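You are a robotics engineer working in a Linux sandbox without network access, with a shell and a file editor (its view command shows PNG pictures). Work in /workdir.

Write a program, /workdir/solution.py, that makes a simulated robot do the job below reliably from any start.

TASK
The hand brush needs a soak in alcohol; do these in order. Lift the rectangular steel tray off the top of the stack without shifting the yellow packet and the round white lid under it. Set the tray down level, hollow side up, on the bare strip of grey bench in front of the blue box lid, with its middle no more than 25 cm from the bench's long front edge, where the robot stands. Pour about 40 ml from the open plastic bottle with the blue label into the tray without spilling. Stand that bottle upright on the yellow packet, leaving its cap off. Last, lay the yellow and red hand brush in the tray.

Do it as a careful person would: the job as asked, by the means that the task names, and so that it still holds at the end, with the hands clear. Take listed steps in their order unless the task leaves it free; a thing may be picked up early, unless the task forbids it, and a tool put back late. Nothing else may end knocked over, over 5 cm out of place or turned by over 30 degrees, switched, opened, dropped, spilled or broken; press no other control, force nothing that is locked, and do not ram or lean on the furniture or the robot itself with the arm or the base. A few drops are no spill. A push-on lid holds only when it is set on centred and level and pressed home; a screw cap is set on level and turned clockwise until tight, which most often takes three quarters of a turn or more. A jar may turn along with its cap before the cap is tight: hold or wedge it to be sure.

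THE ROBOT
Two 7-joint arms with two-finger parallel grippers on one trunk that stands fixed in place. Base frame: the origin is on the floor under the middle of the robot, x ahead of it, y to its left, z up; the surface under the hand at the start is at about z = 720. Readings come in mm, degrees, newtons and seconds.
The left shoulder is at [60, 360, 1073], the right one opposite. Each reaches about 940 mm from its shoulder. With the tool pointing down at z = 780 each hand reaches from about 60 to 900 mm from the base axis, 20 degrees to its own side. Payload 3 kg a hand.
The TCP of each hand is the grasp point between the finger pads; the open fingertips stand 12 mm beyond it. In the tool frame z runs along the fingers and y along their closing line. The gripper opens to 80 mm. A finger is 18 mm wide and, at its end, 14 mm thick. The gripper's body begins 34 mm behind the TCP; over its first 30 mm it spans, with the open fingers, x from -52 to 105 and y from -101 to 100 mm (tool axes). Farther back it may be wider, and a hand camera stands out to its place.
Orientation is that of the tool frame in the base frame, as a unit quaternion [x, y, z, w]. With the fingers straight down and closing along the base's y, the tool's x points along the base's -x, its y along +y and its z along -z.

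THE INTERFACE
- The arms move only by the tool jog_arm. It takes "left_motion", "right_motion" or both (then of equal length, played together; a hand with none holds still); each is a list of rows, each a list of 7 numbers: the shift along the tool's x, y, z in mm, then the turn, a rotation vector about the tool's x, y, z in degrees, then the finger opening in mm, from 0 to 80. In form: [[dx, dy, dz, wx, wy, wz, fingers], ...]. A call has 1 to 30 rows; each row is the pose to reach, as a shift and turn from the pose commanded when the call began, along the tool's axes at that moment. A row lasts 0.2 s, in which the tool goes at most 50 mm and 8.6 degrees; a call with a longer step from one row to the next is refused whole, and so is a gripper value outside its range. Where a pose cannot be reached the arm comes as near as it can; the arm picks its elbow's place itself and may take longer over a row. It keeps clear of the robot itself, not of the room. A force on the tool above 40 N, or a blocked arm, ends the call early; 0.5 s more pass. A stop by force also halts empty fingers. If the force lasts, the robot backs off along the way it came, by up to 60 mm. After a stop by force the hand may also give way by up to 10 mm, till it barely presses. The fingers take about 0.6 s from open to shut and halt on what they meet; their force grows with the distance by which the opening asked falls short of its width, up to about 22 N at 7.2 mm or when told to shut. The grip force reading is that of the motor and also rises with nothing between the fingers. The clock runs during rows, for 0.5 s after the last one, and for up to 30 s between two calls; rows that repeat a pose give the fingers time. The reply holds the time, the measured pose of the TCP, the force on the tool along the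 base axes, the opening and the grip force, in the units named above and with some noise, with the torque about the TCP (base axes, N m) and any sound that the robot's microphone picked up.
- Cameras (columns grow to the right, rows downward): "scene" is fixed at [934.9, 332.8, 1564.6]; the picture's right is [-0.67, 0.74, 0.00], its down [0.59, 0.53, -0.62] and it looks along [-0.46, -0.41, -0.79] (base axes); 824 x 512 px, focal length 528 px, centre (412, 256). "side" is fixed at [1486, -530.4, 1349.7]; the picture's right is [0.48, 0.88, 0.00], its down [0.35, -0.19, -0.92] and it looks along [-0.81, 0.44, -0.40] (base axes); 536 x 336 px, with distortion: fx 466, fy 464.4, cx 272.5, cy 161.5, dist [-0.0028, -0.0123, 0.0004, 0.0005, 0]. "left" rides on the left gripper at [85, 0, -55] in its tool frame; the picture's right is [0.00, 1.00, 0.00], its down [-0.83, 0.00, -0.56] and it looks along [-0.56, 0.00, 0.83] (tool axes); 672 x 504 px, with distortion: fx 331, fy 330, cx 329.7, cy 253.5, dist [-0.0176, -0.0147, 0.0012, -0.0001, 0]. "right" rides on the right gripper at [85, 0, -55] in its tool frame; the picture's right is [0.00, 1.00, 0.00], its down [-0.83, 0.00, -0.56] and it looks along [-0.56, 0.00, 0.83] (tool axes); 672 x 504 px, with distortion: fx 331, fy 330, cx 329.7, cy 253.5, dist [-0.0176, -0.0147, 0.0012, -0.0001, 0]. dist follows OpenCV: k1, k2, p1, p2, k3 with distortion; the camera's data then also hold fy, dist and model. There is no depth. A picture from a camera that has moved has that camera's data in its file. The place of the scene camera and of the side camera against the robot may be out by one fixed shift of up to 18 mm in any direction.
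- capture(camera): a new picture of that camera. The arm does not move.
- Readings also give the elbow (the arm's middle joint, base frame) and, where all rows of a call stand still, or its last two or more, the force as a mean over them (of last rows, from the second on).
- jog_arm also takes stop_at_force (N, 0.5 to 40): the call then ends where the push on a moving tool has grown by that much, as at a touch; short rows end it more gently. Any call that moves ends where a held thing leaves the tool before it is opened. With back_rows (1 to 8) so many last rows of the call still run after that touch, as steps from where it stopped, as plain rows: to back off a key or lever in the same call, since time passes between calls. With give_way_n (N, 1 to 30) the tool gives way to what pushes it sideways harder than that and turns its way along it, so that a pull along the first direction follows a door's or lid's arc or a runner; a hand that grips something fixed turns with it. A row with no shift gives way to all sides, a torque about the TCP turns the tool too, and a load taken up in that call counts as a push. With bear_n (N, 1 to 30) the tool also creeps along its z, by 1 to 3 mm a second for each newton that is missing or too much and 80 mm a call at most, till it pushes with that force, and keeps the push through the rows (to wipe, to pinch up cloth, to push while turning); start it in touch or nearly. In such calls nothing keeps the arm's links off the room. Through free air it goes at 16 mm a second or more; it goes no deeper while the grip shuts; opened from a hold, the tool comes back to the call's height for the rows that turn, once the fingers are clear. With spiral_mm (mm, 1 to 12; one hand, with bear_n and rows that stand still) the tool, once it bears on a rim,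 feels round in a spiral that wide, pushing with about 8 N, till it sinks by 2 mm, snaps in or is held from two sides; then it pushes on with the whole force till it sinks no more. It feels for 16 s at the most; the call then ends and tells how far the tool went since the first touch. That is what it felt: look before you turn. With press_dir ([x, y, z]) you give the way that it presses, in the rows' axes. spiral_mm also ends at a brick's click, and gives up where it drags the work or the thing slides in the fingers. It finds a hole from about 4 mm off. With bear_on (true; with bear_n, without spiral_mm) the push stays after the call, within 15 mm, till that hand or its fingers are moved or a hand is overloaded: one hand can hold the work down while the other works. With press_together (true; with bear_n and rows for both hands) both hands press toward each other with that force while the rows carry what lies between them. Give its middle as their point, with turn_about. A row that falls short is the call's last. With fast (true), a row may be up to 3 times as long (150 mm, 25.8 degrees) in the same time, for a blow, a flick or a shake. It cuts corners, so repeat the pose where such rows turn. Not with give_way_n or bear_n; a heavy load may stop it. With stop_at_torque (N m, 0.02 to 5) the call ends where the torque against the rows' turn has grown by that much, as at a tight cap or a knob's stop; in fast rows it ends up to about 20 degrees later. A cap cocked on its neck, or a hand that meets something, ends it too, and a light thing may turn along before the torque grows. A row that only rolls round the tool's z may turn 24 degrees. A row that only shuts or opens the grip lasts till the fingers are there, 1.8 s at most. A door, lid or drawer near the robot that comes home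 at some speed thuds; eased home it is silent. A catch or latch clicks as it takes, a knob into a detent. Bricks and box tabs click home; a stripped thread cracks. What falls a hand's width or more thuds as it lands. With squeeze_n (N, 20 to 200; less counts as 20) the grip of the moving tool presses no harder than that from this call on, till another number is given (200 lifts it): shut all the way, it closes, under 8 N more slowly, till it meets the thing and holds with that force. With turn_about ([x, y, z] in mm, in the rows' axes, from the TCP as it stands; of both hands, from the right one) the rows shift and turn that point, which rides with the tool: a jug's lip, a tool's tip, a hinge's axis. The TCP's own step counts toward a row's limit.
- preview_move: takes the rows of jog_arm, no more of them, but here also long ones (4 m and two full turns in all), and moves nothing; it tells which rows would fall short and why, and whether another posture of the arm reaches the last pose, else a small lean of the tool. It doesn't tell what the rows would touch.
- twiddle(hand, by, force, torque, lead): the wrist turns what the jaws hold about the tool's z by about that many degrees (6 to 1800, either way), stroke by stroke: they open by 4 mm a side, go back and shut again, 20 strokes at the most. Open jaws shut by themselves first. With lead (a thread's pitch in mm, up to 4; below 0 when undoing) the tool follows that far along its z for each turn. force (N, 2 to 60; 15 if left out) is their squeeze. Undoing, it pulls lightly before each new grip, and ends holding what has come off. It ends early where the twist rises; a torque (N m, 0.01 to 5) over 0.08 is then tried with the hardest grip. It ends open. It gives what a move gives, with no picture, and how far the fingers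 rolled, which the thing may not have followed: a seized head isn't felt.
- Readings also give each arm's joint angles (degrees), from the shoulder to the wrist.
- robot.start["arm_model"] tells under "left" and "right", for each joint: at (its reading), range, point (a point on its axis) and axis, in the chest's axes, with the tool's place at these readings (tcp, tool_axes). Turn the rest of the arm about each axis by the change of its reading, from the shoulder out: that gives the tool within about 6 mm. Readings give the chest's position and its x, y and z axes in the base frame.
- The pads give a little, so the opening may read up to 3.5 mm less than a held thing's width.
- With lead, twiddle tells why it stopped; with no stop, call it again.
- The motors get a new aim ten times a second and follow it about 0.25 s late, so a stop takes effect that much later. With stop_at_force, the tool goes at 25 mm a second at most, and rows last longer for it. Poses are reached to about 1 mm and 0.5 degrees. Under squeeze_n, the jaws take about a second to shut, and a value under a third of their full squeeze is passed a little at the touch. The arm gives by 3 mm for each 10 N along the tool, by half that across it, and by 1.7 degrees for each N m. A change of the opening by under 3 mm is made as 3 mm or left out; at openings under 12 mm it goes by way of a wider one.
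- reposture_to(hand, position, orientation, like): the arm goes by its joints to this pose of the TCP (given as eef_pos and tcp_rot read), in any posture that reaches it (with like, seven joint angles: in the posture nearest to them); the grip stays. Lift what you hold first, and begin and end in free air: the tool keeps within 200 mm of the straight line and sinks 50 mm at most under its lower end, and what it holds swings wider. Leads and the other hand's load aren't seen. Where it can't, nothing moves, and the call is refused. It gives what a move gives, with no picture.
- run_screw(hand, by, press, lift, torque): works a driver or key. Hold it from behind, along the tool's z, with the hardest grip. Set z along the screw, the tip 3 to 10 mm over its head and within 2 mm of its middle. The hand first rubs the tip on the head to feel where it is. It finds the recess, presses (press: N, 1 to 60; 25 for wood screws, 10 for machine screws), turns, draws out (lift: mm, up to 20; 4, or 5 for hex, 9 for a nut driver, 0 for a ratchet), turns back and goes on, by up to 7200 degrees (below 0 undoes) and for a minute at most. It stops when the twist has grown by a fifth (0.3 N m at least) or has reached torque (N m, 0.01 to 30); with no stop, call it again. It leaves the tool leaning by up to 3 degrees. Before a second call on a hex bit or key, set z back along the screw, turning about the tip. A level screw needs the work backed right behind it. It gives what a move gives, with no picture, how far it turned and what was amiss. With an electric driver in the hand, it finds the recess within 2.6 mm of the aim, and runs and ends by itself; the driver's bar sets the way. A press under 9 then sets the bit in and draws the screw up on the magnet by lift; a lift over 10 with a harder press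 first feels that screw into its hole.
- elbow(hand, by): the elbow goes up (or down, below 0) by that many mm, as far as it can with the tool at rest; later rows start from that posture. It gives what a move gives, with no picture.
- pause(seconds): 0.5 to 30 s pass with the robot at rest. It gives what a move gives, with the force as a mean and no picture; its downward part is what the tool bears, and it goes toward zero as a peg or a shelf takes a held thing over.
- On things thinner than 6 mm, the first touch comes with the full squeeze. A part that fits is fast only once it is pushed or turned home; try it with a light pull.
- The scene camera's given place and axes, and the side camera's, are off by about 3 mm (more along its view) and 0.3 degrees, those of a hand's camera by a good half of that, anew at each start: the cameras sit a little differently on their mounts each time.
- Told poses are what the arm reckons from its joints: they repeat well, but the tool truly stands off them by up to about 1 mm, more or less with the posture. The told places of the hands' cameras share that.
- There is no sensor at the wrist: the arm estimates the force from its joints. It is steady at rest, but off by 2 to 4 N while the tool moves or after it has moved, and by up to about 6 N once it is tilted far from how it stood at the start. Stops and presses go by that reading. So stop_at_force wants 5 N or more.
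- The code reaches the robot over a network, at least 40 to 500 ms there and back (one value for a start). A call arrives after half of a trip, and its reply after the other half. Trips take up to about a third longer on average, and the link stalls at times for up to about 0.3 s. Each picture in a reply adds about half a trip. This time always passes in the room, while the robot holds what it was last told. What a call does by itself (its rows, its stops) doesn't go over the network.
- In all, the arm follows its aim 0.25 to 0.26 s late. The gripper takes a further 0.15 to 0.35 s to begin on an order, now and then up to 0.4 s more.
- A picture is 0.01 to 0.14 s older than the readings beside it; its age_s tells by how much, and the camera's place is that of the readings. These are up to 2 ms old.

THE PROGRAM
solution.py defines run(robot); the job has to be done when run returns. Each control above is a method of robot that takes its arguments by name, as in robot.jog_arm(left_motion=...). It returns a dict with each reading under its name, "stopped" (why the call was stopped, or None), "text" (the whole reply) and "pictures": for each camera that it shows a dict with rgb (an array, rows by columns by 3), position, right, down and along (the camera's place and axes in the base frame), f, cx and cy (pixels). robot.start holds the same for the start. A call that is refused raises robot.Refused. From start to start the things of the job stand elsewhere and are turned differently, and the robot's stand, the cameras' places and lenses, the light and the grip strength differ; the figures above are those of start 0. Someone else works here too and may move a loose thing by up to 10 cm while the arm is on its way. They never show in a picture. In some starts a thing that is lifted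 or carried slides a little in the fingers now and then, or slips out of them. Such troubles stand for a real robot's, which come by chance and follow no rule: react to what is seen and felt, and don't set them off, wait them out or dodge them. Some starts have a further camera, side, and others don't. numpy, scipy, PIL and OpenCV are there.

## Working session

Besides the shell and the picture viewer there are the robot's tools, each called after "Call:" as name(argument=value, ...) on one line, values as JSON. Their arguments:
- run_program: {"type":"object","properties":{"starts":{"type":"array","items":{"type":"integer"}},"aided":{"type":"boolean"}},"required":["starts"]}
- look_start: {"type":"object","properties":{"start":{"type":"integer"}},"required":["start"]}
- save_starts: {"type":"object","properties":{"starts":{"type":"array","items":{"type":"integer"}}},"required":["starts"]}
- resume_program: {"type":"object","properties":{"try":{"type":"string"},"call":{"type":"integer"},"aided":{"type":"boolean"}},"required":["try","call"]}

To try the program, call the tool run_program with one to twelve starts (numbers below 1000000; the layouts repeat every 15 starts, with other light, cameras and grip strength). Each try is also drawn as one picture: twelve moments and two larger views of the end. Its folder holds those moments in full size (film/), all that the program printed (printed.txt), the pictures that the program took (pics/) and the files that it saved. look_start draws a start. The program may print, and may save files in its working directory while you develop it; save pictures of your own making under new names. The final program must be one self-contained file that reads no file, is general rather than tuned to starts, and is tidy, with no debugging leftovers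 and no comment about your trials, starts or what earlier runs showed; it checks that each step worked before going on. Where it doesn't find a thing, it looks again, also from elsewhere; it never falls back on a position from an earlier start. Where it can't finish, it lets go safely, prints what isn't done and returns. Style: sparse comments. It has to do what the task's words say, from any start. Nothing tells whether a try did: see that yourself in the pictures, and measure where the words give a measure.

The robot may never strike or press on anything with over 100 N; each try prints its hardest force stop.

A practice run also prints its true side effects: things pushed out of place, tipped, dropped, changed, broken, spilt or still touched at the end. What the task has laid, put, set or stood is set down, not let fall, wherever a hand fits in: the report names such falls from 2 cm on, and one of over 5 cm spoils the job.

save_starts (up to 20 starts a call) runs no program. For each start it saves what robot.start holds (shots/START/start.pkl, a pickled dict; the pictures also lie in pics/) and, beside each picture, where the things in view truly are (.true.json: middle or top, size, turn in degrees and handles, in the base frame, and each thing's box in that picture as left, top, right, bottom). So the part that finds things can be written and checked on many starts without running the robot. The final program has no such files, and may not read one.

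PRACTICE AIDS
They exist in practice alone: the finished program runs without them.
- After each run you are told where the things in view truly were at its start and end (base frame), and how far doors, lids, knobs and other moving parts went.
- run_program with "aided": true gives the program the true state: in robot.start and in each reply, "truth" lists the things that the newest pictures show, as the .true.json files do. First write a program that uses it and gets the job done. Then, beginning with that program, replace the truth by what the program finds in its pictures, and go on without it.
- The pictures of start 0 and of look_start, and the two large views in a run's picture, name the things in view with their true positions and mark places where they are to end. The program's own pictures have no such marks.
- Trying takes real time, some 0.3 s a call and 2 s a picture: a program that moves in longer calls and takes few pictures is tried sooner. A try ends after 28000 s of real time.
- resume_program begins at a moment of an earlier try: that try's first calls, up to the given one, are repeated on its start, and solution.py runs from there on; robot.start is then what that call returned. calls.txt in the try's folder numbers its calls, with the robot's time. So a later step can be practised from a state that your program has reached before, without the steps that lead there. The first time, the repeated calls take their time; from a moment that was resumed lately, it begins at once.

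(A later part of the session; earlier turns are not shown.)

```bash
cd /workdir; sed -n 1,420p src/main.py
```

```text
"""Takes the tray off the stack, pours alcohol into it, stands the bottle on the packet and lays the brush in."""
import math

import cv2
import numpy as np
from scipy.ndimage import gaussian_filter1d, median_filter
from scipy.spatial.transform import Rotation as Rot

UP = np.array([0, 0, 1.0])
BENCH = 720.0
PACKET_TOP = BENCH + 42
RIM_HEIGHT = 17
BRUSH_TOP = 22
DOSE_ML = 40

# The bottle's outer radius over its height.
PROFILE = np.array([[0, 24], [3, 26.9], [105, 26.9], [122, 22], [132.3, 14], [150, 14]])
WALL = 1.25
ML_PER_MM = math.pi * (26.9 - WALL) ** 2 / 1000
LEVELS = np.arange(12, 110, 0.25)
LABEL_TOP = 88.8


class Failed(Exception):
    pass


class Dropped(Failed):
    pass


class Retake(Failed):
    """The bottle has to be put back and taken anew."""


# ---------------------------------------------------------------- geometry

def unit(v):
    return np.asarray(v, float) / np.linalg.norm(v)


def flat(degrees):
    return np.array([math.cos(math.radians(degrees)), math.sin(math.radians(degrees)), 0])


def bearing(v):
    return np.degrees(np.arctan2(v[..., 1], v[..., 0]))


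def at_height(p, z):
    return np.array([p[0], p[1], z], float)


def apart(a, b):
    return math.hypot(a[0] - b[0], a[1] - b[1])


def wrapped(degrees, period=360):
    return (degrees + period / 2) % period - period / 2


def rot(axis, degrees):
    return Rot.from_rotvec(unit(axis) * degrees, degrees=True).as_matrix()


def tilt_of(R):
    return math.degrees(math.acos(min(1, R[2, 2])))


def grid(*axes):
    return np.stack(np.meshgrid(*axes), -1).reshape(-1, len(axes))


def downward(heading, swing=0):
    """Fingers down and swung toward the heading; the camera looks that way."""
    return rot(UP, heading) @ rot([0, 1, 0], -swing) @ np.diag([-1, 1, -1])


def sideways(heading, dip):
    """Fingers toward the heading, with the camera on top."""
    return downward(heading + 180, dip - 90)


def looking(eye, target):
    d = unit(np.subtract(target, eye))
    R = sideways(bearing(d), -math.degrees(math.asin(d[2])) - 34)
    return eye - R @ [85, 0, -55], R


def hand_gap(p, R, opening, points):
    """Least distance from the points to the fingers and the gripper's body."""
    d = (points - p) @ R
    half = opening / 2 + 16
    boxes = ([-10, -half, -34], [10, half, 12]), ([-52, -101, -250], [105, 101, -34])
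    return min(np.linalg.norm(np.maximum(np.maximum(lo - d, d - hi), 0), axis=1).min() for lo, hi in boxes)


# ---------------------------------------------------------------- pictures

def sample(image, uv):
    count = uv.size // 2
    rows = np.zeros((-(-count // 1024) * 1024, 2), np.float32)
    rows[:count] = uv.reshape(-1, 2)
    values = cv2.remap(image, rows.reshape(-1, 1024, 2), None, cv2.INTER_CUBIC)
    return values.reshape(len(rows), -1)[:count].reshape(uv.shape[:-1] + image.shape[2:])


class View:
    def __init__(self, picture):
        self.rgb = np.asarray(picture['rgb'], np.float32)
        self.axes = np.array([picture['right'], picture['down'], picture['along']], float)
        self.pos = np.array(picture['position'], float)
        self.focal = np.array([picture['f'], picture.get('fy', picture['f'])], float)
        self.centre = np.array([picture['cx'], picture['cy']], float)
        self.dist = picture.get('dist', [0] * 5)
        self.grey = self.rgb.mean(2)
        smooth = cv2.GaussianBlur(np.log(self.grey + 25), (0, 0), 0.8)
        slopes = np.dstack([cv2.Sobel(smooth, cv2.CV_32F, 1, 0), cv2.Sobel(smooth, cv2.CV_32F, 0, 1)])
        # In units of the picture's grain.
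        self.slopes = slopes / max(np.percentile(np.linalg.norm(slopes, axis=2), 35), 0.005)

    def project(self, points):
        q = (points - self.pos) @ self.axes.T
        x, y = (np.clip(q[..., i] / np.maximum(q[..., 2], 1e-3), -1.6, 1.6) for i in (0, 1))
        k1, k2, p1, p2, k3 = self.dist
        r2 = x * x + y * y
        gain = 1 + r2 * (k1 + r2 * (k2 + r2 * k3))
        u = x * gain + 2 * p1 * x * y + p2 * (r2 + 2 * x * x)
        v = y * gain + 2 * p2 * x * y + p1 * (r2 + 2 * y * y)
        return np.stack([u, v], -1) * self.focal + self.centre

    def coloured(self, names):
        rgb = cv2.GaussianBlur(self.rgb, (0, 0), 0.8) + 8
        neutral = np.median(rgb[np.ptp(rgb, axis=2) < 0.3 * rgb.max(2)], 0)
        r, g, b = np.moveaxis(rgb / neutral, 2, 0)
        masks = dict(red=(r > 1.75 * g) & (r > 1.4 * b) & (g < 1.35 * b) & (r > 0.4),
                     yellow=(g > 1.35 * b) & (r > 1.7 * b) & (r > g) & (r > 0.3),
                     blue=(b > 1.6 * r) & (b > 1.15 * g) & (b > 0.3))
        return np.any([masks[name] for name in names], 0).astype(np.float32)

    def patches(self, names, centre, reach, step):
        """The largest patches of these colours, as points on the level of the centre."""
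        span = np.arange(-reach, reach, step)
        spots = centre + grid(span, span, [0])
        mask = sample(self.coloured(names), self.project(spots)).reshape(len(span), -1) > 0.5
        _, labels, stats, _ = cv2.connectedComponentsWithStats(mask.astype(np.uint8))
        largest = 1 + np.argsort(-stats[1:, 4])[:10]
        return [spots[labels.ravel() == k] for k in largest if stats[k, 4] * step ** 2 > 200]


# ---------------------------------------------------------------- outlines
# Rows of point, tangent and the brighter side (1 right, -1 left, 0 either).

def line(a, b, count, bright=0):
    return np.c_[np.linspace(a, b, count), np.tile([*unit(np.subtract(b, a)), bright], (count, 1))]


def arc(radius, z, degrees, bright=0):
    c, s = np.cos(np.radians(degrees)), np.sin(np.radians(degrees))
    return np.c_[radius * c, radius * s, np.full_like(c, z), -s, c, np.zeros_like(c), np.full_like(c, bright)]


def placed(outline, p, R=np.eye(3)):
    return np.c_[outline[:, :3] @ R.T + p, outline[:, 3:6] @ R.T, outline[:, 6]]


def rim_outline(length, width, corner):
    a, b = length / 2 - corner, width / 2 - corner
    quarters = [np.vstack([line([x + corner, -y, 0], [x + corner, y, 0], int(y / 3), 1),
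                           placed(arc(corner, 0, [22.5, 45, 67.5], 1), [x, y, 0])]) for x, y in ((a, b), (b, a)) * 2]
    return np.vstack([placed(quarter, 0, rot(UP, 90 * k)) for k, quarter in enumerate(quarters)])


RIM = rim_outline(126.4, 86.5, 12.5)
OPEN_PADS = np.vstack([line(np.multiply(a, [1, s, 1]), np.multiply(b, [1, s, 1]), 7, -s) for s in (1, -1) for a, b in (
    ((9, 43, 9.6), (9, 47, 9.6)), ((9, 49, 7), (9, 49, -4)),
    ((7, 47.35, -6), (-7, 47.35, -6)), ((-9, 46, -4.9), (-9, 42, -4.9)))])


def bottle_outline(eye, lowest=8):
    """Mouth and silhouette of an upright bottle at the origin, as seen from the eye."""
    ring = np.arange(-66, 294, 12.0)
    parts = [arc(12.65, 150, ring, 1), arc(13.95, 150, ring[:12], -1), arc(13.95, 150, ring[12:])]
    z, r = PROFILE.T
    slope = np.diff(r) / np.diff(z)
    for i in range(1, len(slope)):
        below, above = np.degrees(np.arccos(np.clip(
            (r[i] + slope[i - 1:i + 1] * (eye[2] - z[i])) / math.hypot(eye[0], eye[1]), -1, 1)))
        for side in (1, -1):
            parts.append(arc(r[i], z[i], side * np.arange(below + 3, above, 6.0)))
            if 0 < above < 180:
                ends = [r[k] * flat(side * above) + z[k] * UP for k in (i, i + 1)]
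                parts.append(line(*ends, int(z[i + 1] - z[i]) // 3 + 2)[1:-1])
    outline = np.vstack(parts)
    return placed(outline[outline[:, 2] > lowest], 0, rot(UP, bearing(eye)))


def standing_bottle(foot, view, guess):
    return placed(bottle_outline(view.pos - guess), foot)


def tray_pose(x):
    return x[:3], Rot.from_euler('ZYX', x[3:], degrees=True).as_matrix()


def posed_rim(x, view, guess):
    return placed(RIM, *tray_pose(x))


# ---------------------------------------------------------------- fitting

def normals(view, outline):
    uv = view.project(outline[:, :3])
    t = view.project(outline[:, :3] + 0.1 * outline[:, 3:6]) - uv
    t /= np.linalg.norm(t, axis=1, keepdims=True) + 1e-9
    return uv, np.c_[-t[:, 1], t[:, 0]]


def edge_table(view, outline, reach, faint):
    """For each point and each quarter pixel across the outline: how clear an edge peaks there, from 0 to 1."""
    uv, n = normals(view, outline)
    g = sample(view.slopes, uv[:, None] + np.arange(-4 * reach, 4 * reach + 1)[:, None] / 4 * n[:, None])
    across = g[..., 0] * n[:, :1] + g[..., 1] * n[:, 1:]
    along = np.abs(g[..., 0] * n[:, 1:] - g[..., 1] * n[:, :1])
    across = np.where(outline[:, 6:] == 0, np.abs(across), across * outline[:, 6:])
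    peak = across >= cv2.dilate(across, np.ones((1, 9), np.uint8))
    return peak * np.maximum(across - 1.5 * along, 0) / (np.abs(across) + faint)


def support(view, outline, faint=4):
    return float(edge_table(view, outline, 2, faint)[:, 4:-4].max(1).mean())


def snap(views, model, x, spread, rounds=4, faint=4):
    """Fits x so that the outline model(x, view, guess) lies on edges; gives x and its support."""
    rng = np.random.default_rng(0)
    x = np.array(x, float)
    for k in range(rounds):
        sigma = np.array(spread) * 0.4 ** k
        outlines = [model(x, view, x) for view in views]
        blocks = []
        for view, outline in zip(views, outlines):
            uv, n = normals(view, outline)
            nudged = [view.project(model(x + d / 20, view, x)[:, :3]) for d in np.diag(sigma)]
            blocks.append(20 * ((nudged - uv) * n).sum(2).T)
        J = np.vstack(blocks)
        reach = int(np.clip(3 * np.percentile(np.linalg.norm(J, axis=1), 90), 5, 120))
        table = np.vstack([edge_table(view, outline, reach, faint) for view, outline in zip(views, outlines)])
        table[:, [0, -1]] = 0
        mean, cov = np.zeros(len(x)), np.eye(len(x))
        for i in range(10):
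            blur = 4 * max(0.6, 0.15 * np.sqrt(np.median((J @ cov * J).sum(1))))
            smooth = np.minimum(cv2.GaussianBlur(table, (0, 1), blur) * blur * 2.5, 1)
            tries = np.vstack([mean, rng.multivariate_normal(mean, cov, 400 if i else 3000)])
            columns = np.clip((tries @ J.T + reach) * 4 + 0.5, 0, 8 * reach).astype(int)
            best = tries[np.argsort(-smooth[np.arange(len(J)), columns].sum(1))[:25]]
            cov = 0.75 * np.cov(best.T, bias=True) + 0.2 * cov
            mean = best[0] if i < 6 else best.mean(0)
        x = x + mean * sigma
    return x, np.mean([support(view, model(x, view, x), faint) for view in views])


def scan(view, outline, spots, turns, slack):
    """Edge evidence for the outline at each spot and turn, blurred by slack millimetres."""
    g = (view.slopes @ [1, 1j]) ** 2
    g /= np.abs(g) + 25
    blur = slack * view.focal[0] / np.linalg.norm(spots.mean(0) - view.pos)
    field = cv2.GaussianBlur(np.dstack([g.real, g.imag]).astype(np.float32), (0, 0), blur)

    def seen(points, part):
        xy = np.exp(1j * np.radians(turns[part, None])) * (points[:, :2] @ [1, 1j])
        return view.project(spots[part, None] + np.dstack([xy.real, xy.imag, np.broadcast_to(points[:, 2], xy.shape)]))

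    scores = []
    for part in np.array_split(np.arange(len(spots)), len(spots) // 5000 + 1):
        uv = seen(outline[:, :3], part)
        direction = np.angle((seen(outline[:, :3] + outline[:, 3:6], part) - uv) @ [1, 1j])
        scores.append(-(sample(field, uv) @ [1, 1j] * np.exp(-2j * direction)).real.mean(1))
    return np.concatenate(scores)


def peaks(poses, score, count, distance):
    for _ in range(count):
        best = poses[score.argmax()]
        yield best
        score = np.where(np.linalg.norm(poses - best, axis=1) > distance, score, -np.inf)


# ---------------------------------------------------------------- finding things

def find_tray(views, near, reach, heights, least=0.38):
    """Middle and axes of the tray's rim."""
    span = np.arange(-reach, reach, 5.0)
    poses = grid(near[0] + span, near[1] + span, heights, np.arange(-180, 0, 10.0))
    score = sum(scan(view, RIM[::4], poses[:, :3], poses[:, 3], 2.2) for view in views)
    fits = [snap(views, posed_rim, [*pose, 0, 0], [3, 3, 3, 3, lean, lean], faint=10)
            for pose in peaks(poses, score, 6, 15) for lean in ((0.5, 6) if len(heights) > 1 else (0.5,))]
    x, fit = max(fits, key=lambda f: f[1])
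    return tray_pose(x) if fit > least else None


def find_bottle(views, near, reach):
    spots = grid(*(c + np.arange(-r, r, 3.0) for c, r in zip(near, reach)), [near[2]])
    score = sum(scan(view, bottle_outline(np.array([350, 0, view.pos[2] - near[2]]))[::3],
                     spots, bearing(view.pos - spots), 1.4) for view in views)
    fits = [snap(views, standing_bottle, spot, [3, 3, 0.5], rounds=3)[0] for spot in peaks(spots, score, 8, 12)]
    best_two = [np.sort([support(view, standing_bottle(foot, view, foot)) for view in views])[-2:] for foot in fits]
    k = np.mean(best_two, 1).argmax()
    return fits[k] if best_two[k].mean() > 0.24 and best_two[k][0] > 0.17 else None


def find_packet(view, near):
    for points in view.patches(['yellow'], at_height(near, PACKET_TOP - 15), 190, 1.5):
        middle, size, _ = cv2.minAreaRect(points[:, :2].astype(np.float32))
        if 70 < min(size) < 135 and 105 < max(size) < 160:
            return at_height(middle, PACKET_TOP)
    return None


def find_brush(view, near, reach):
    """Middle of the red grip, on the level of near, and the direction of the head."""
    step = max(1.0, reach / 250)
    warm = view.patches(['red', 'yellow'], near, reach, step)
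    for red in view.patches(['red'], near, reach, step):
        grip = red.mean(0)
        around, body = np.vstack(warm) - grip, red
        for _ in range(3):
            head = np.linalg.svd(body - body.mean(0), full_matrices=False)[2][0]
            strip = around[(np.abs(around @ np.cross(UP, head)) < 22) & (np.abs(around @ head) < 110)]
            head *= 1 if (strip @ head).sum() > 0 else -1
            body = strip[strip @ head > -60]
        if 450 < len(red) * step ** 2 < 2800 and np.ptp(body @ head) > 110 and len(body) > 1.6 * len(red):
            return grip, head
    return None


def find_front_edge(views, stack):
    """The point of the bench's front edge beside the stack, and the direction across the bench."""
    edge = line([0, -300, 0], [0, 300, 0], 60)
    poses = grid(stack[0] - np.arange(85, 330, 2.0), [stack[1]], [BENCH], np.arange(-20, 20, 0.5))
    score = np.mean([scan(view, edge, poses[:, :3], poses[:, 3], 2.0) for view in views], 0)
    nearest = poses[score > 0.85 * score.max(), 0].max()
    best = np.argmax(score * (poses[:, 0] > nearest - 12))
    return (poses[best, :3], flat(poses[best, 3])) if score[best] > 0.25 else None


# ---------------------------------------------------------------- the liquid

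def level_signs(view, foot, axis=UP):
    """For each of LEVELS on the bottle's far wall: how clearly it gets darker below, and how much it glints."""
    turns = np.arange(-85, 86.0)
    wall = arc(26.9 - WALL, 0, bearing(foot - view.pos) + turns)[:, :3]
    uv = view.project(foot + wall + LEVELS[:, None, None] * axis / axis[2])
    t = np.gradient(uv, axis=1)
    n = np.dstack([-t[..., 1], t[..., 0]]) / (np.linalg.norm(t, axis=2, keepdims=True) + 1e-9)
    n *= np.sign((n * np.gradient(uv, axis=0)).sum(2, keepdims=True))
    darker = np.clip((sample(view.slopes, uv) * n).sum(2), -2, 3)
    rows, columns = np.mgrid[:len(LEVELS), :len(turns)].astype(np.float32)
    step = np.max([cv2.remap(darker, columns, rows + np.float32(slant * turns / 55), cv2.INTER_LINEAR)[:, 30:-30].mean(1)
                   for slant in range(-6, 7, 2)], 0)
    step = (step - median_filter(step, 49)) * np.where(np.abs(LEVELS - LABEL_TOP) < 2.5, 0.4, 1)

    grey = cv2.GaussianBlur(view.grey, (0, 0), 0.6)
    ground = sample(cv2.morphologyEx(grey, cv2.MORPH_OPEN, np.ones((5, 5), np.uint8)), uv)
    bright = sample(grey, uv) - ground
    unprinted = cv2.erode(ground, np.ones((21, 9), np.uint8)) > 0.75 * np.median(ground)
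    glint = gaussian_filter1d((np.clip((bright - 3 * np.median(bright) - 5) / 12, 0, 1) * unprinted).mean(1), 4)
    return np.array([step, np.tanh(np.roll(glint - median_filter(glint, 81), 3) / 0.05)])


def read_level(signs, lowest=26, highest=105):
    """The liquid's level, or None where no height stands out."""
    step, glint = np.mean(signs, 0)
    score = (step + 2 * glint) * ((LEVELS > lowest) & (LEVELS < highest))
    close = np.abs(LEVELS - LEVELS[score.argmax()])
    if score.max() < max(1.0, 1.3 * score[close > 5].max()):
        return None
    return LEVELS[np.argmax((gaussian_filter1d(step, 1.5) + 0.5 * glint) * (close <= 2))]


def tilt_leaving(level):
    """The tilt at which the bottle drains down to this level."""
    z = np.arange(1.5, 150, 0.25)
    r = np.interp(z, *PROFILE.T) - WALL
    tilts = np.arange(100, 60, -0.5)
    depth = np.clip(((150 - z) / np.tan(np.radians(tilts[:, None])) - r[-1]) / r, -1, 1)
    ml = (r * r * (np.arcsin(depth) + depth * np.sqrt(1 - depth ** 2) + np.pi / 2)).sum(1) * 0.25e-3
    # The flow dies away while the liquid still stands a little above the lip.
    return np.interp(level - 4.3, z[0] + ml / ML_PER_MM, tilts)


# ---------------------------------------------------------------- the arms

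class Chain:
    def __init__(self, start, hand):
        model = start['arm_model'][hand]
        chest, origin = np.array(start['chest axes']).T, np.array(start['chest position'])
        self.at = np.array(model['at'])
        self.low, self.high = np.array(model['range']).T
        self.points = np.array(model['point']) @ chest.T + origin
        self.axes = np.array([unit(chest @ axis) for axis in model['axis']])
        self.tcp = chest @ model['tcp'] + origin
        self.R = Rot.from_matrix(chest @ np.array(model['tool_axes']).T).as_matrix()

    def forward(self, q):
        R, shift, points, axes = np.eye(3), np.zeros(3), [], []
        turns = Rot.from_rotvec(self.axes * (q - self.at)[:, None], degrees=True).as_matrix()
        for point, axis, turn in zip(self.points, self.axes, turns):
            points.append(R @ point + shift)
            axes.append(R @ axis)
            shift = shift + R @ (point - turn @ point)
            R = R @ turn
        return R @ self.tcp + shift, R @ self.R, np.array(points), np.array(axes)

    def solve(self, p, R, rest):
        """Joint angles near rest for this pose, and whether they reach it."""
        q = np.array(rest, float)
        middle, half = (self.low + self.high) / 2, (self.high - self.low) / 2
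        for k in range(60):
            tcp, frame, points, axes = self.forward(q)
```

```bash
cd /workdir; sed -n 420,800p src/main.py
```

```text
            tcp, frame, points, axes = self.forward(q)
            error = np.r_[(p - tcp) / 300, Rot.from_matrix(R @ frame.T).as_rotvec()]
            J = np.vstack([np.cross(axes, tcp - points).T / 300, axes.T])
            inverse = J.T @ np.linalg.inv(J @ J.T + 1e-3 * np.eye(6))
            dq = inverse @ error
            if k < 50:
                dq += (np.eye(7) - inverse @ J) @ (0.2 * np.radians(rest - q) - 0.3 * ((q - middle) / half) ** 9)
            q = np.clip(q + np.degrees(dq) * 0.3 / max(0.3, np.abs(dq).max()), self.low, self.high)
        return q, np.abs(error).max() < 5e-3


class Arm:
    def __init__(self, robot, name, rest):
        self.robot, self.name, self.rest = robot, name, np.array(rest, float)
        self.chain = Chain(robot.start, name)
        self.opening = 80
        self.held_width = 0
        self.camera_error = np.zeros(3)
        self.read(robot.start)

    def read(self, reply):
        self.p = np.array(reply[self.name + '_eef_pos'], float)
        self.R = Rot.from_quat(reply[self.name + '_tcp_rot']).as_matrix()
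        self.width = reply[self.name + '_gripper_width']
        self.stopped = reply['stopped']
        narrower = self.held_width - self.width > max(1.3, 0.2 * self.held_width)
        if self.held_width and (narrower or 'left the tool' in str(self.stopped)):
            self.held_width = 0
            raise Dropped(f'a thing slipped out of the {self.name} hand')

    def look(self):
        view = View(self.robot.capture(camera=self.name)['pictures'][self.name])
        view.pos += self.camera_error @ view.axes
        view.tool = self.p, self.R
        return view

    def calibrate(self, views):
        """Corrects the camera's place by where the open finger pads show in its pictures."""
        def pads(error, view, guess):
            return placed(OPEN_PADS, view.tool[0] - error @ view.axes, view.tool[1])

        error, fit = snap(views, pads, [0, 0, 0], [2.5] * 3, faint=10)
        if fit > 0.4:
            self.camera_error += error
            for view in views:
                view.pos += error @ view.axes

    def reaches(self, p, R):
        return self.chain.solve(p, R, self.rest)[1]

    def pause(self, seconds):
        self.read(self.robot.pause(seconds=seconds))

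    def follow(self, poses, step=35, turn=7, slack=10, **guard):
        """Goes through the poses; with a guard, tells whether a touch ended the way."""
        path = [(self.p, self.R)]
        for p, R in poses:
            p0, R0 = path[-1]
            d, w = p - p0, Rot.from_matrix(R0.T @ R).as_rotvec(degrees=True)
            n = math.ceil(max(np.linalg.norm(d) / step, np.linalg.norm(w) / turn, 1))
            path += [(p0 + d * k / n, R0 @ Rot.from_rotvec(w * k / n, degrees=True).as_matrix()) for k in range(1, n + 1)]
        for i in range(1, len(path), 30):
            p0, R0 = path[i - 1]
            rows = [[*(R0.T @ (p - p0)).tolist(), *Rot.from_matrix(R0.T @ R).as_rotvec(degrees=True).tolist(), self.opening]
                    for p, R in path[i:i + 30]]
            self.read(self.robot.jog_arm(**{self.name + '_motion': rows}, **guard))
            if self.stopped:
                break
        if not guard and np.linalg.norm(self.p - path[-1][0]) > slack:
            raise Failed(f'the {self.name} arm fell short: {self.stopped or "out of reach"}')
        return bool(self.stopped)

    def move(self, p, R=None, **how):
        return self.follow([(np.asarray(p, float), self.R if R is None else R)], **how)

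    def travel(self, p, R):
        """Goes through free air by the joints, into an easy posture."""
        q, _ = self.chain.solve(p, R, self.rest)
        self.read(self.robot.reposture_to(hand=self.name, position=np.asarray(p, float).tolist(),
                                          orientation=Rot.from_matrix(R).as_quat().tolist(), like=q.tolist()))

    def go(self, p, R):
        """Goes straight through free air, or by the joints where that falls short."""
        try:
            self.move(p, R)
        except Failed:
            self.travel(p, R)

    def lower(self, p, R):
        """Lowers the held thing until it bears, which is expected with the hand at p."""
        for _ in range(2):
            touched = self.move(p - 9 * UP, R, step=1.5, stop_at_force=5)
            if self.p[2] < p[2] + 4:
                break
        return touched

    def set_fingers(self, opening):
        self.opening, self.held_width = opening, 0
        self.follow([(self.p, self.R)] * 3, slack=math.inf)

    def grasp(self, least, most):
        before = self.opening
        self.set_fingers(0)
        if least < self.width < most:
            self.held_width = self.width
        else:
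            self.set_fingers(before)
        return self.held_width > 0

    def shed(self, opening, lowest):
        """Opens the fingers; what still hangs in them is first lowered until it bears."""
        self.held_width = 0
        self.pause(1)
        if self.width > 1:
            self.move(at_height(self.p, min(lowest, self.p[2])), step=3, stop_at_force=5)
        self.set_fingers(opening)

    def withdraw(self, z):
        self.move(self.p - 40 * self.R[:, 2], step=10, slack=25)
        self.move(at_height(self.p + [25, 0, 0], max(z, self.p[2])), slack=40)
        self.opening = 80


class HeldBottle:
    """The bottle's pose in the hand, followed by the hand's camera since it may slide."""

    def __init__(self, arm, foot, heading):
        self.arm = arm
        self.mouth = arm.R.T @ (foot + 150 * UP - arm.p)
        self.axes = arm.R.T @ rot(UP, heading)
        self.slide = np.zeros(5)
        self.slid = self.lost = False
        view = arm.look()
        self.eye, self.eye_axes = arm.R.T @ (view.pos - arm.p), view.axes @ arm.R

    def in_hand(self, slide):
        axes = Rot.from_rotvec([0, *slide[3:]], degrees=True).as_matrix() @ self.axes
        return self.mouth + slide[:3] - 150 * axes[:, 2], axes

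    def pose(self, slide=None):
        foot, axes = self.in_hand(self.slide if slide is None else slide)
        return self.arm.p + self.arm.R @ foot, self.arm.R @ axes

    def hand_for(self, foot, axes):
        foot_in_hand, axes_in_hand = self.in_hand(self.slide)
        R = axes @ axes_in_hand.T
        return foot - R @ foot_in_hand, R

    def outline(self, slide, view, guess):
        foot, axes = self.pose(guess)
        return placed(bottle_outline(axes.T @ (view.pos - foot), 75), *self.pose(slide))

    def check(self):
        down = np.r_[-self.in_hand(self.slide)[1][:, 2], 0, 0]
        for sunk, spread in ((0, 1), (0, 2), (12, 2), (24, 2), (36, 2), (0, 3)):
            view = self.arm.look()
            view.pos, view.axes = self.arm.p + self.arm.R @ self.eye, self.eye_axes @ self.arm.R.T
            slide, fit = snap([view], self.outline, self.slide + sunk * down, spread * np.array([3, 1, 3, 4, 1]), 4 + spread)
            self.lost = fit < 0.24
            if not self.lost:
                self.slid = np.linalg.norm(slide[:3] - self.slide[:3]) > 0.6
                # The angle shows best while the bottle is upright.
                if self.slid:
                    self.slide = slide
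                elif tilt_of(self.pose()[1]) < 10:
                    self.slide = (self.slide + slide) / 2
                return view
        raise Retake('the bottle cannot be made out in the hand')

    def loose(self):
        """Whether it is out of sight, has swung far, or has sunk till the pads reach its shoulder."""
        foot, axes = self.in_hand(self.slide)
        return self.lost or abs(self.slide[3]) > 11 or -foot @ axes[:, 2] > 96

    def level_signs(self):
        view = self.check()
        foot, axes = self.pose()
        return level_signs(view, foot, axes[:, 2])


# ---------------------------------------------------------------- the job

LEFT_LOOKOUTS = [([400, 60, 1040], downward(0, -12)), ([420, 20, 1000], downward(-90, 12)),
                 ([500, -40, 1070], downward(-45)), ([480, 200, 1070], downward(-10, 5))]
RIGHT_LOOKOUTS = [looking(np.array(eye), target) for eye, target in (
    ([400, -620, 1100], [400, -260, 740]), ([520, -480, 1080], [390, -200, 740]),
    ([330, -700, 1120], [480, -400, 740]), ([420, -430, 1130], [460, -60, 740]))]
LEFT_PARK = [480, 490, 1020], downward(-90)
RIGHT_PARK = [420, -380, 1000], sideways(100, 15)
BOTTLE_AREA = [450, -230, BENCH], [260, 420]
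POUR_HEADING = 128
STAND_HEADING = 110
CARRY_HEIGHT = PACKET_TOP + 14


class Job:
    def __init__(self, robot):
        self.robot = robot
        self.left = Arm(robot, 'left', [15, 10, 10, 140, 0, 40, 0])
        self.right = Arm(robot, 'right', [-15, 25, 0, 130, 50, 90, 10])
        self.stack = self.goal = self.along = self.edge = self.across = None
        self.tray = self.tray_axes = self.foot = self.bottle = self.first_level = None
        self.signs = []

    def ground(self, p):
        return at_height(p, PACKET_TOP if apart(p, self.stack) < 55 else BENCH)

    def survey(self):
        """Finds the stack, the bottle, the bench's edge and the blue lid, and picks the tray's place."""
        above, views = [], []
        for k, (left, right) in enumerate(zip(LEFT_LOOKOUTS, RIGHT_LOOKOUTS)):
            self.right.travel(*right)
            self.left.travel(*left)
            above.append(self.left.look())
            views += [above[-1], self.right.look()]
            if k == 0:
                continue
            if k == 1:
                self.left.calibrate(views[::2])
                self.right.calibrate(views[1::2])
            tray = find_tray(above[-2:], [430, 20], 230, [PACKET_TOP + RIM_HEIGHT])
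            edge = tray and find_front_edge(views, tray[0])
            self.foot = find_bottle(views[-4:], *BOTTLE_AREA)
            blue = [p for view in views for p in view.patches(['blue'], np.array([700, 100, BENCH]), 500, 5)[:1]]
            lid = max(blue, key=len, default=[])
            if edge and self.foot is not None and len(lid) > 800:
                self.stack = self.tray = tray[0]
                self.edge, self.across = edge
                self.along = np.cross(UP, self.across)
                first, last = np.percentile((lid - self.edge) @ self.along, [1, 99])
                sideways_mm = np.clip((self.stack - self.edge) @ self.along + 215, first + 70, last - 70)
                self.goal = self.edge + 165 * self.across + sideways_mm * self.along + RIM_HEIGHT * UP
                return
        raise Failed('the tray, the bottle, the bench edge and the blue lid were not all found')

    def locate_bottle(self):
        near = [looking(self.foot + offset, self.foot + 50 * UP)
                for offset in ([0, -320, 390], [130, -270, 370], [-90, -290, 400])]
        views = []
        for lookouts, area in ((near, (self.foot, [150, 150])), (RIGHT_LOOKOUTS, BOTTLE_AREA)):
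            for pose in lookouts:
                if self.right.reaches(*pose):
                    self.right.travel(*pose)
                    views.append(self.right.look())
                    foot = find_bottle(views[-3:], *area) if len(views) > 1 else None
                    if foot is not None:
                        self.foot = foot
                        return
        raise Failed('no standing bottle was found')

    def locate_tray(self):
        heights = np.linspace(BENCH, PACKET_TOP, 3) + RIM_HEIGHT
        for offset, z, heading, reach in (([0, 0], 940, -90, 130), ([50, 30], 1000, -40, 180),
                                          ([30, 90], 1060, -90, 240), ([60, -60], 1060, 0, 240)):
            self.left.go(at_height(np.maximum(self.tray[:2] + offset, [370, -180]), z), downward(heading))
            view = self.left.look()
            found = find_tray([view], self.tray, reach, heights, least=0.47)
            if found:
                self.tray, self.tray_axes = found
                return view
        raise Failed('the tray was not found')

    def tray_grasp(self):
        """A pinch on the tray's wall that keeps clear of bottle and stack, and the hand's pose to set it down."""
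        bottle = np.vstack([arc(27, z, np.arange(0, 360, 20))[:, :3] for z in range(10, 151, 20)]) + self.foot
        stack = np.vstack([arc(r, z, np.arange(0, 360, 10))[:, :3] for r, z in ((78, 12), (65, 42), (35, 42))])
        stack += at_height(self.stack, BENCH)
        turn = wrapped(bearing(self.along) - bearing(self.tray_axes[:, 0]), 180)
        shift = rot(UP, bearing(self.tray_axes[:, 0]) + turn) @ self.tray_axes.T
        options = []
        for wall in (0, 90, 180, 270):
            out, half = flat(wall), 63.5 if wall % 180 == 0 else 43.5
            for heading in (wall - 90, wall + 90):
                p = self.tray + self.tray_axes @ (half * out + 2 * UP)
                R = self.tray_axes @ rot(np.cross(UP, out), 8) @ downward(heading)
                there = self.goal + shift @ (p - self.tray), shift @ R
                gap = min(hand_gap(p, R, 26, bottle) - 15, 4 * hand_gap(p, R, 26, stack), 15)
                wrist = max(abs(wrapped(bearing(-M[:, 0]) + 60)) for M in (R, there[1]))
                cost = 0.04 * wrist + 0.2 * half - (self.tray_axes @ out)[0] - gap
                options.append((cost, (p, R), there))
        for _, here, there in sorted(options, key=lambda option: option[0]):
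            if self.left.reaches(*here) and self.left.reaches(*there):
                return here, there
        raise Failed('the tray is out of reach')

    def carry_tray(self):
        arm = self.left
        (p, R), (goal, goal_R) = self.tray_grasp()
        arm.opening = 26
        arm.go(at_height(p, arm.p[2]), R)
        arm.move(p - 45 * R[:, 2], R)
        angles = Rot.from_matrix(self.tray_axes).as_euler('ZYX', degrees=True)
        seen, fit = snap([arm.look()], posed_rim, [*self.tray, *angles], [2, 2, 2, 1, 1, 1], faint=10)
        if fit < 0.35 or apart(seen, self.tray) > 5:
            return False
        arm.move(p, R, step=10)
        if not arm.grasp(0.9, 6):
            return False
        z = PACKET_TOP + RIM_HEIGHT + 30
        held = arm.R.T @ (self.tray - arm.p)
        try:
            arm.move(at_height(p, z), R, step=6)
            arm.move(at_height(goal, z), goal_R, step=20, turn=4)
            arm.move(goal + 16 * UP, goal_R, step=10)
            arm.lower(goal, goal_R)
            return True
        except Dropped:
            return False
        finally:
            self.tray = arm.p + arm.R @ held

    def place_tray(self):
        set_down = False
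        for _ in range(6):
            view = self.locate_tray()
            level = abs(self.tray[2] - self.goal[2]) < 7 and tilt_of(self.tray_axes) < 5
            if set_down and level and apart(self.tray, self.goal) < 30:
                packet = find_packet(view, self.stack)
                self.stack = self.stack if packet is None else packet
                self.watch_from([0, 0, 0])
                return
            if self.tray[2] > PACKET_TOP + 10 and tilt_of(self.tray_axes) < 5 and apart(self.tray, self.stack) > 40:
                self.stack = self.tray
            if snap([self.right.look()], standing_bottle, self.foot, [3, 3, 1])[1] < 0.2:
                self.locate_bottle()
                self.right.travel(*RIGHT_LOOKOUTS[0])
            set_down = self.carry_tray()
            self.left.set_fingers(24)
            self.left.withdraw(900)
        raise Failed('the tray did not come to lie level at its place')

    def tray_astray(self):
        return apart(self.tray, self.goal) > 60

    def approach_bottle(self, heading):
        """Closes in on the bottle, looking on the way; tells whether it ended between the fingers."""
        arm, R, views, way = self.right, sideways(heading, 15), [], []
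        for back, z, step in ((153, 218, 35), (153, 118, 35), (113, 113, 20), (63, 93, 20), (3, 88, 10)):
            way.append((self.ground(self.foot) + z * UP - back * flat(heading), R))
            arm.move(*way[-1], step=step)
            views.append(arm.look())
            seen, fit = snap(views[-1:], standing_bottle, self.foot, [3, 3, 1])
            if fit < 0.21 or apart(seen, self.foot) > 12:
                break
            if len(views) > 1:
                self.foot = snap(views, standing_bottle, self.foot, [3, 3, 1])[0]
        else:
            if arm.grasp(47, 58):
                self.signs = [level_signs(view, self.foot) for view in views]
                return True
        arm.follow(way[::-1], step=20)
        return False

    def bottle_heading(self):
        depth = (self.foot - self.edge) @ self.across
        return bearing(self.across) + np.interp(depth, [10, 160, 240, 330], [112, 90, 72, 45])

    def take_bottle(self):
        for _ in range(5):
            heading = self.bottle_heading()
            if self.approach_bottle(heading):
                self.bottle = HeldBottle(self.right, self.foot, heading)
                self.bottle.check()
                self.right.move(self.right.p + 15 * UP, step=5)
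                self.right.move(*self.bottle.hand_for(at_height(self.foot, CARRY_HEIGHT), rot(UP, heading)), step=12)
                self.bottle.check()
                return
            self.locate_bottle()
        raise Failed('the bottle could not be gripped')

    def shed_bottle(self):
        self.foot, self.bottle = self.ground(self.bottle.pose()[0]), None
        self.right.shed(80, self.foot[2] + 90)
        self.right.move(self.right.p + 130 * UP)

    def put_bottle_back(self):
        if tilt_of(self.bottle.pose()[1]) > 15:
            self.tip(0, 3.7)
        self.carry_bottle(at_height(self.foot, CARRY_HEIGHT), self.bottle_heading())
        try:
            self.set_bottle_down(self.ground(self.foot), self.bottle_heading())
```

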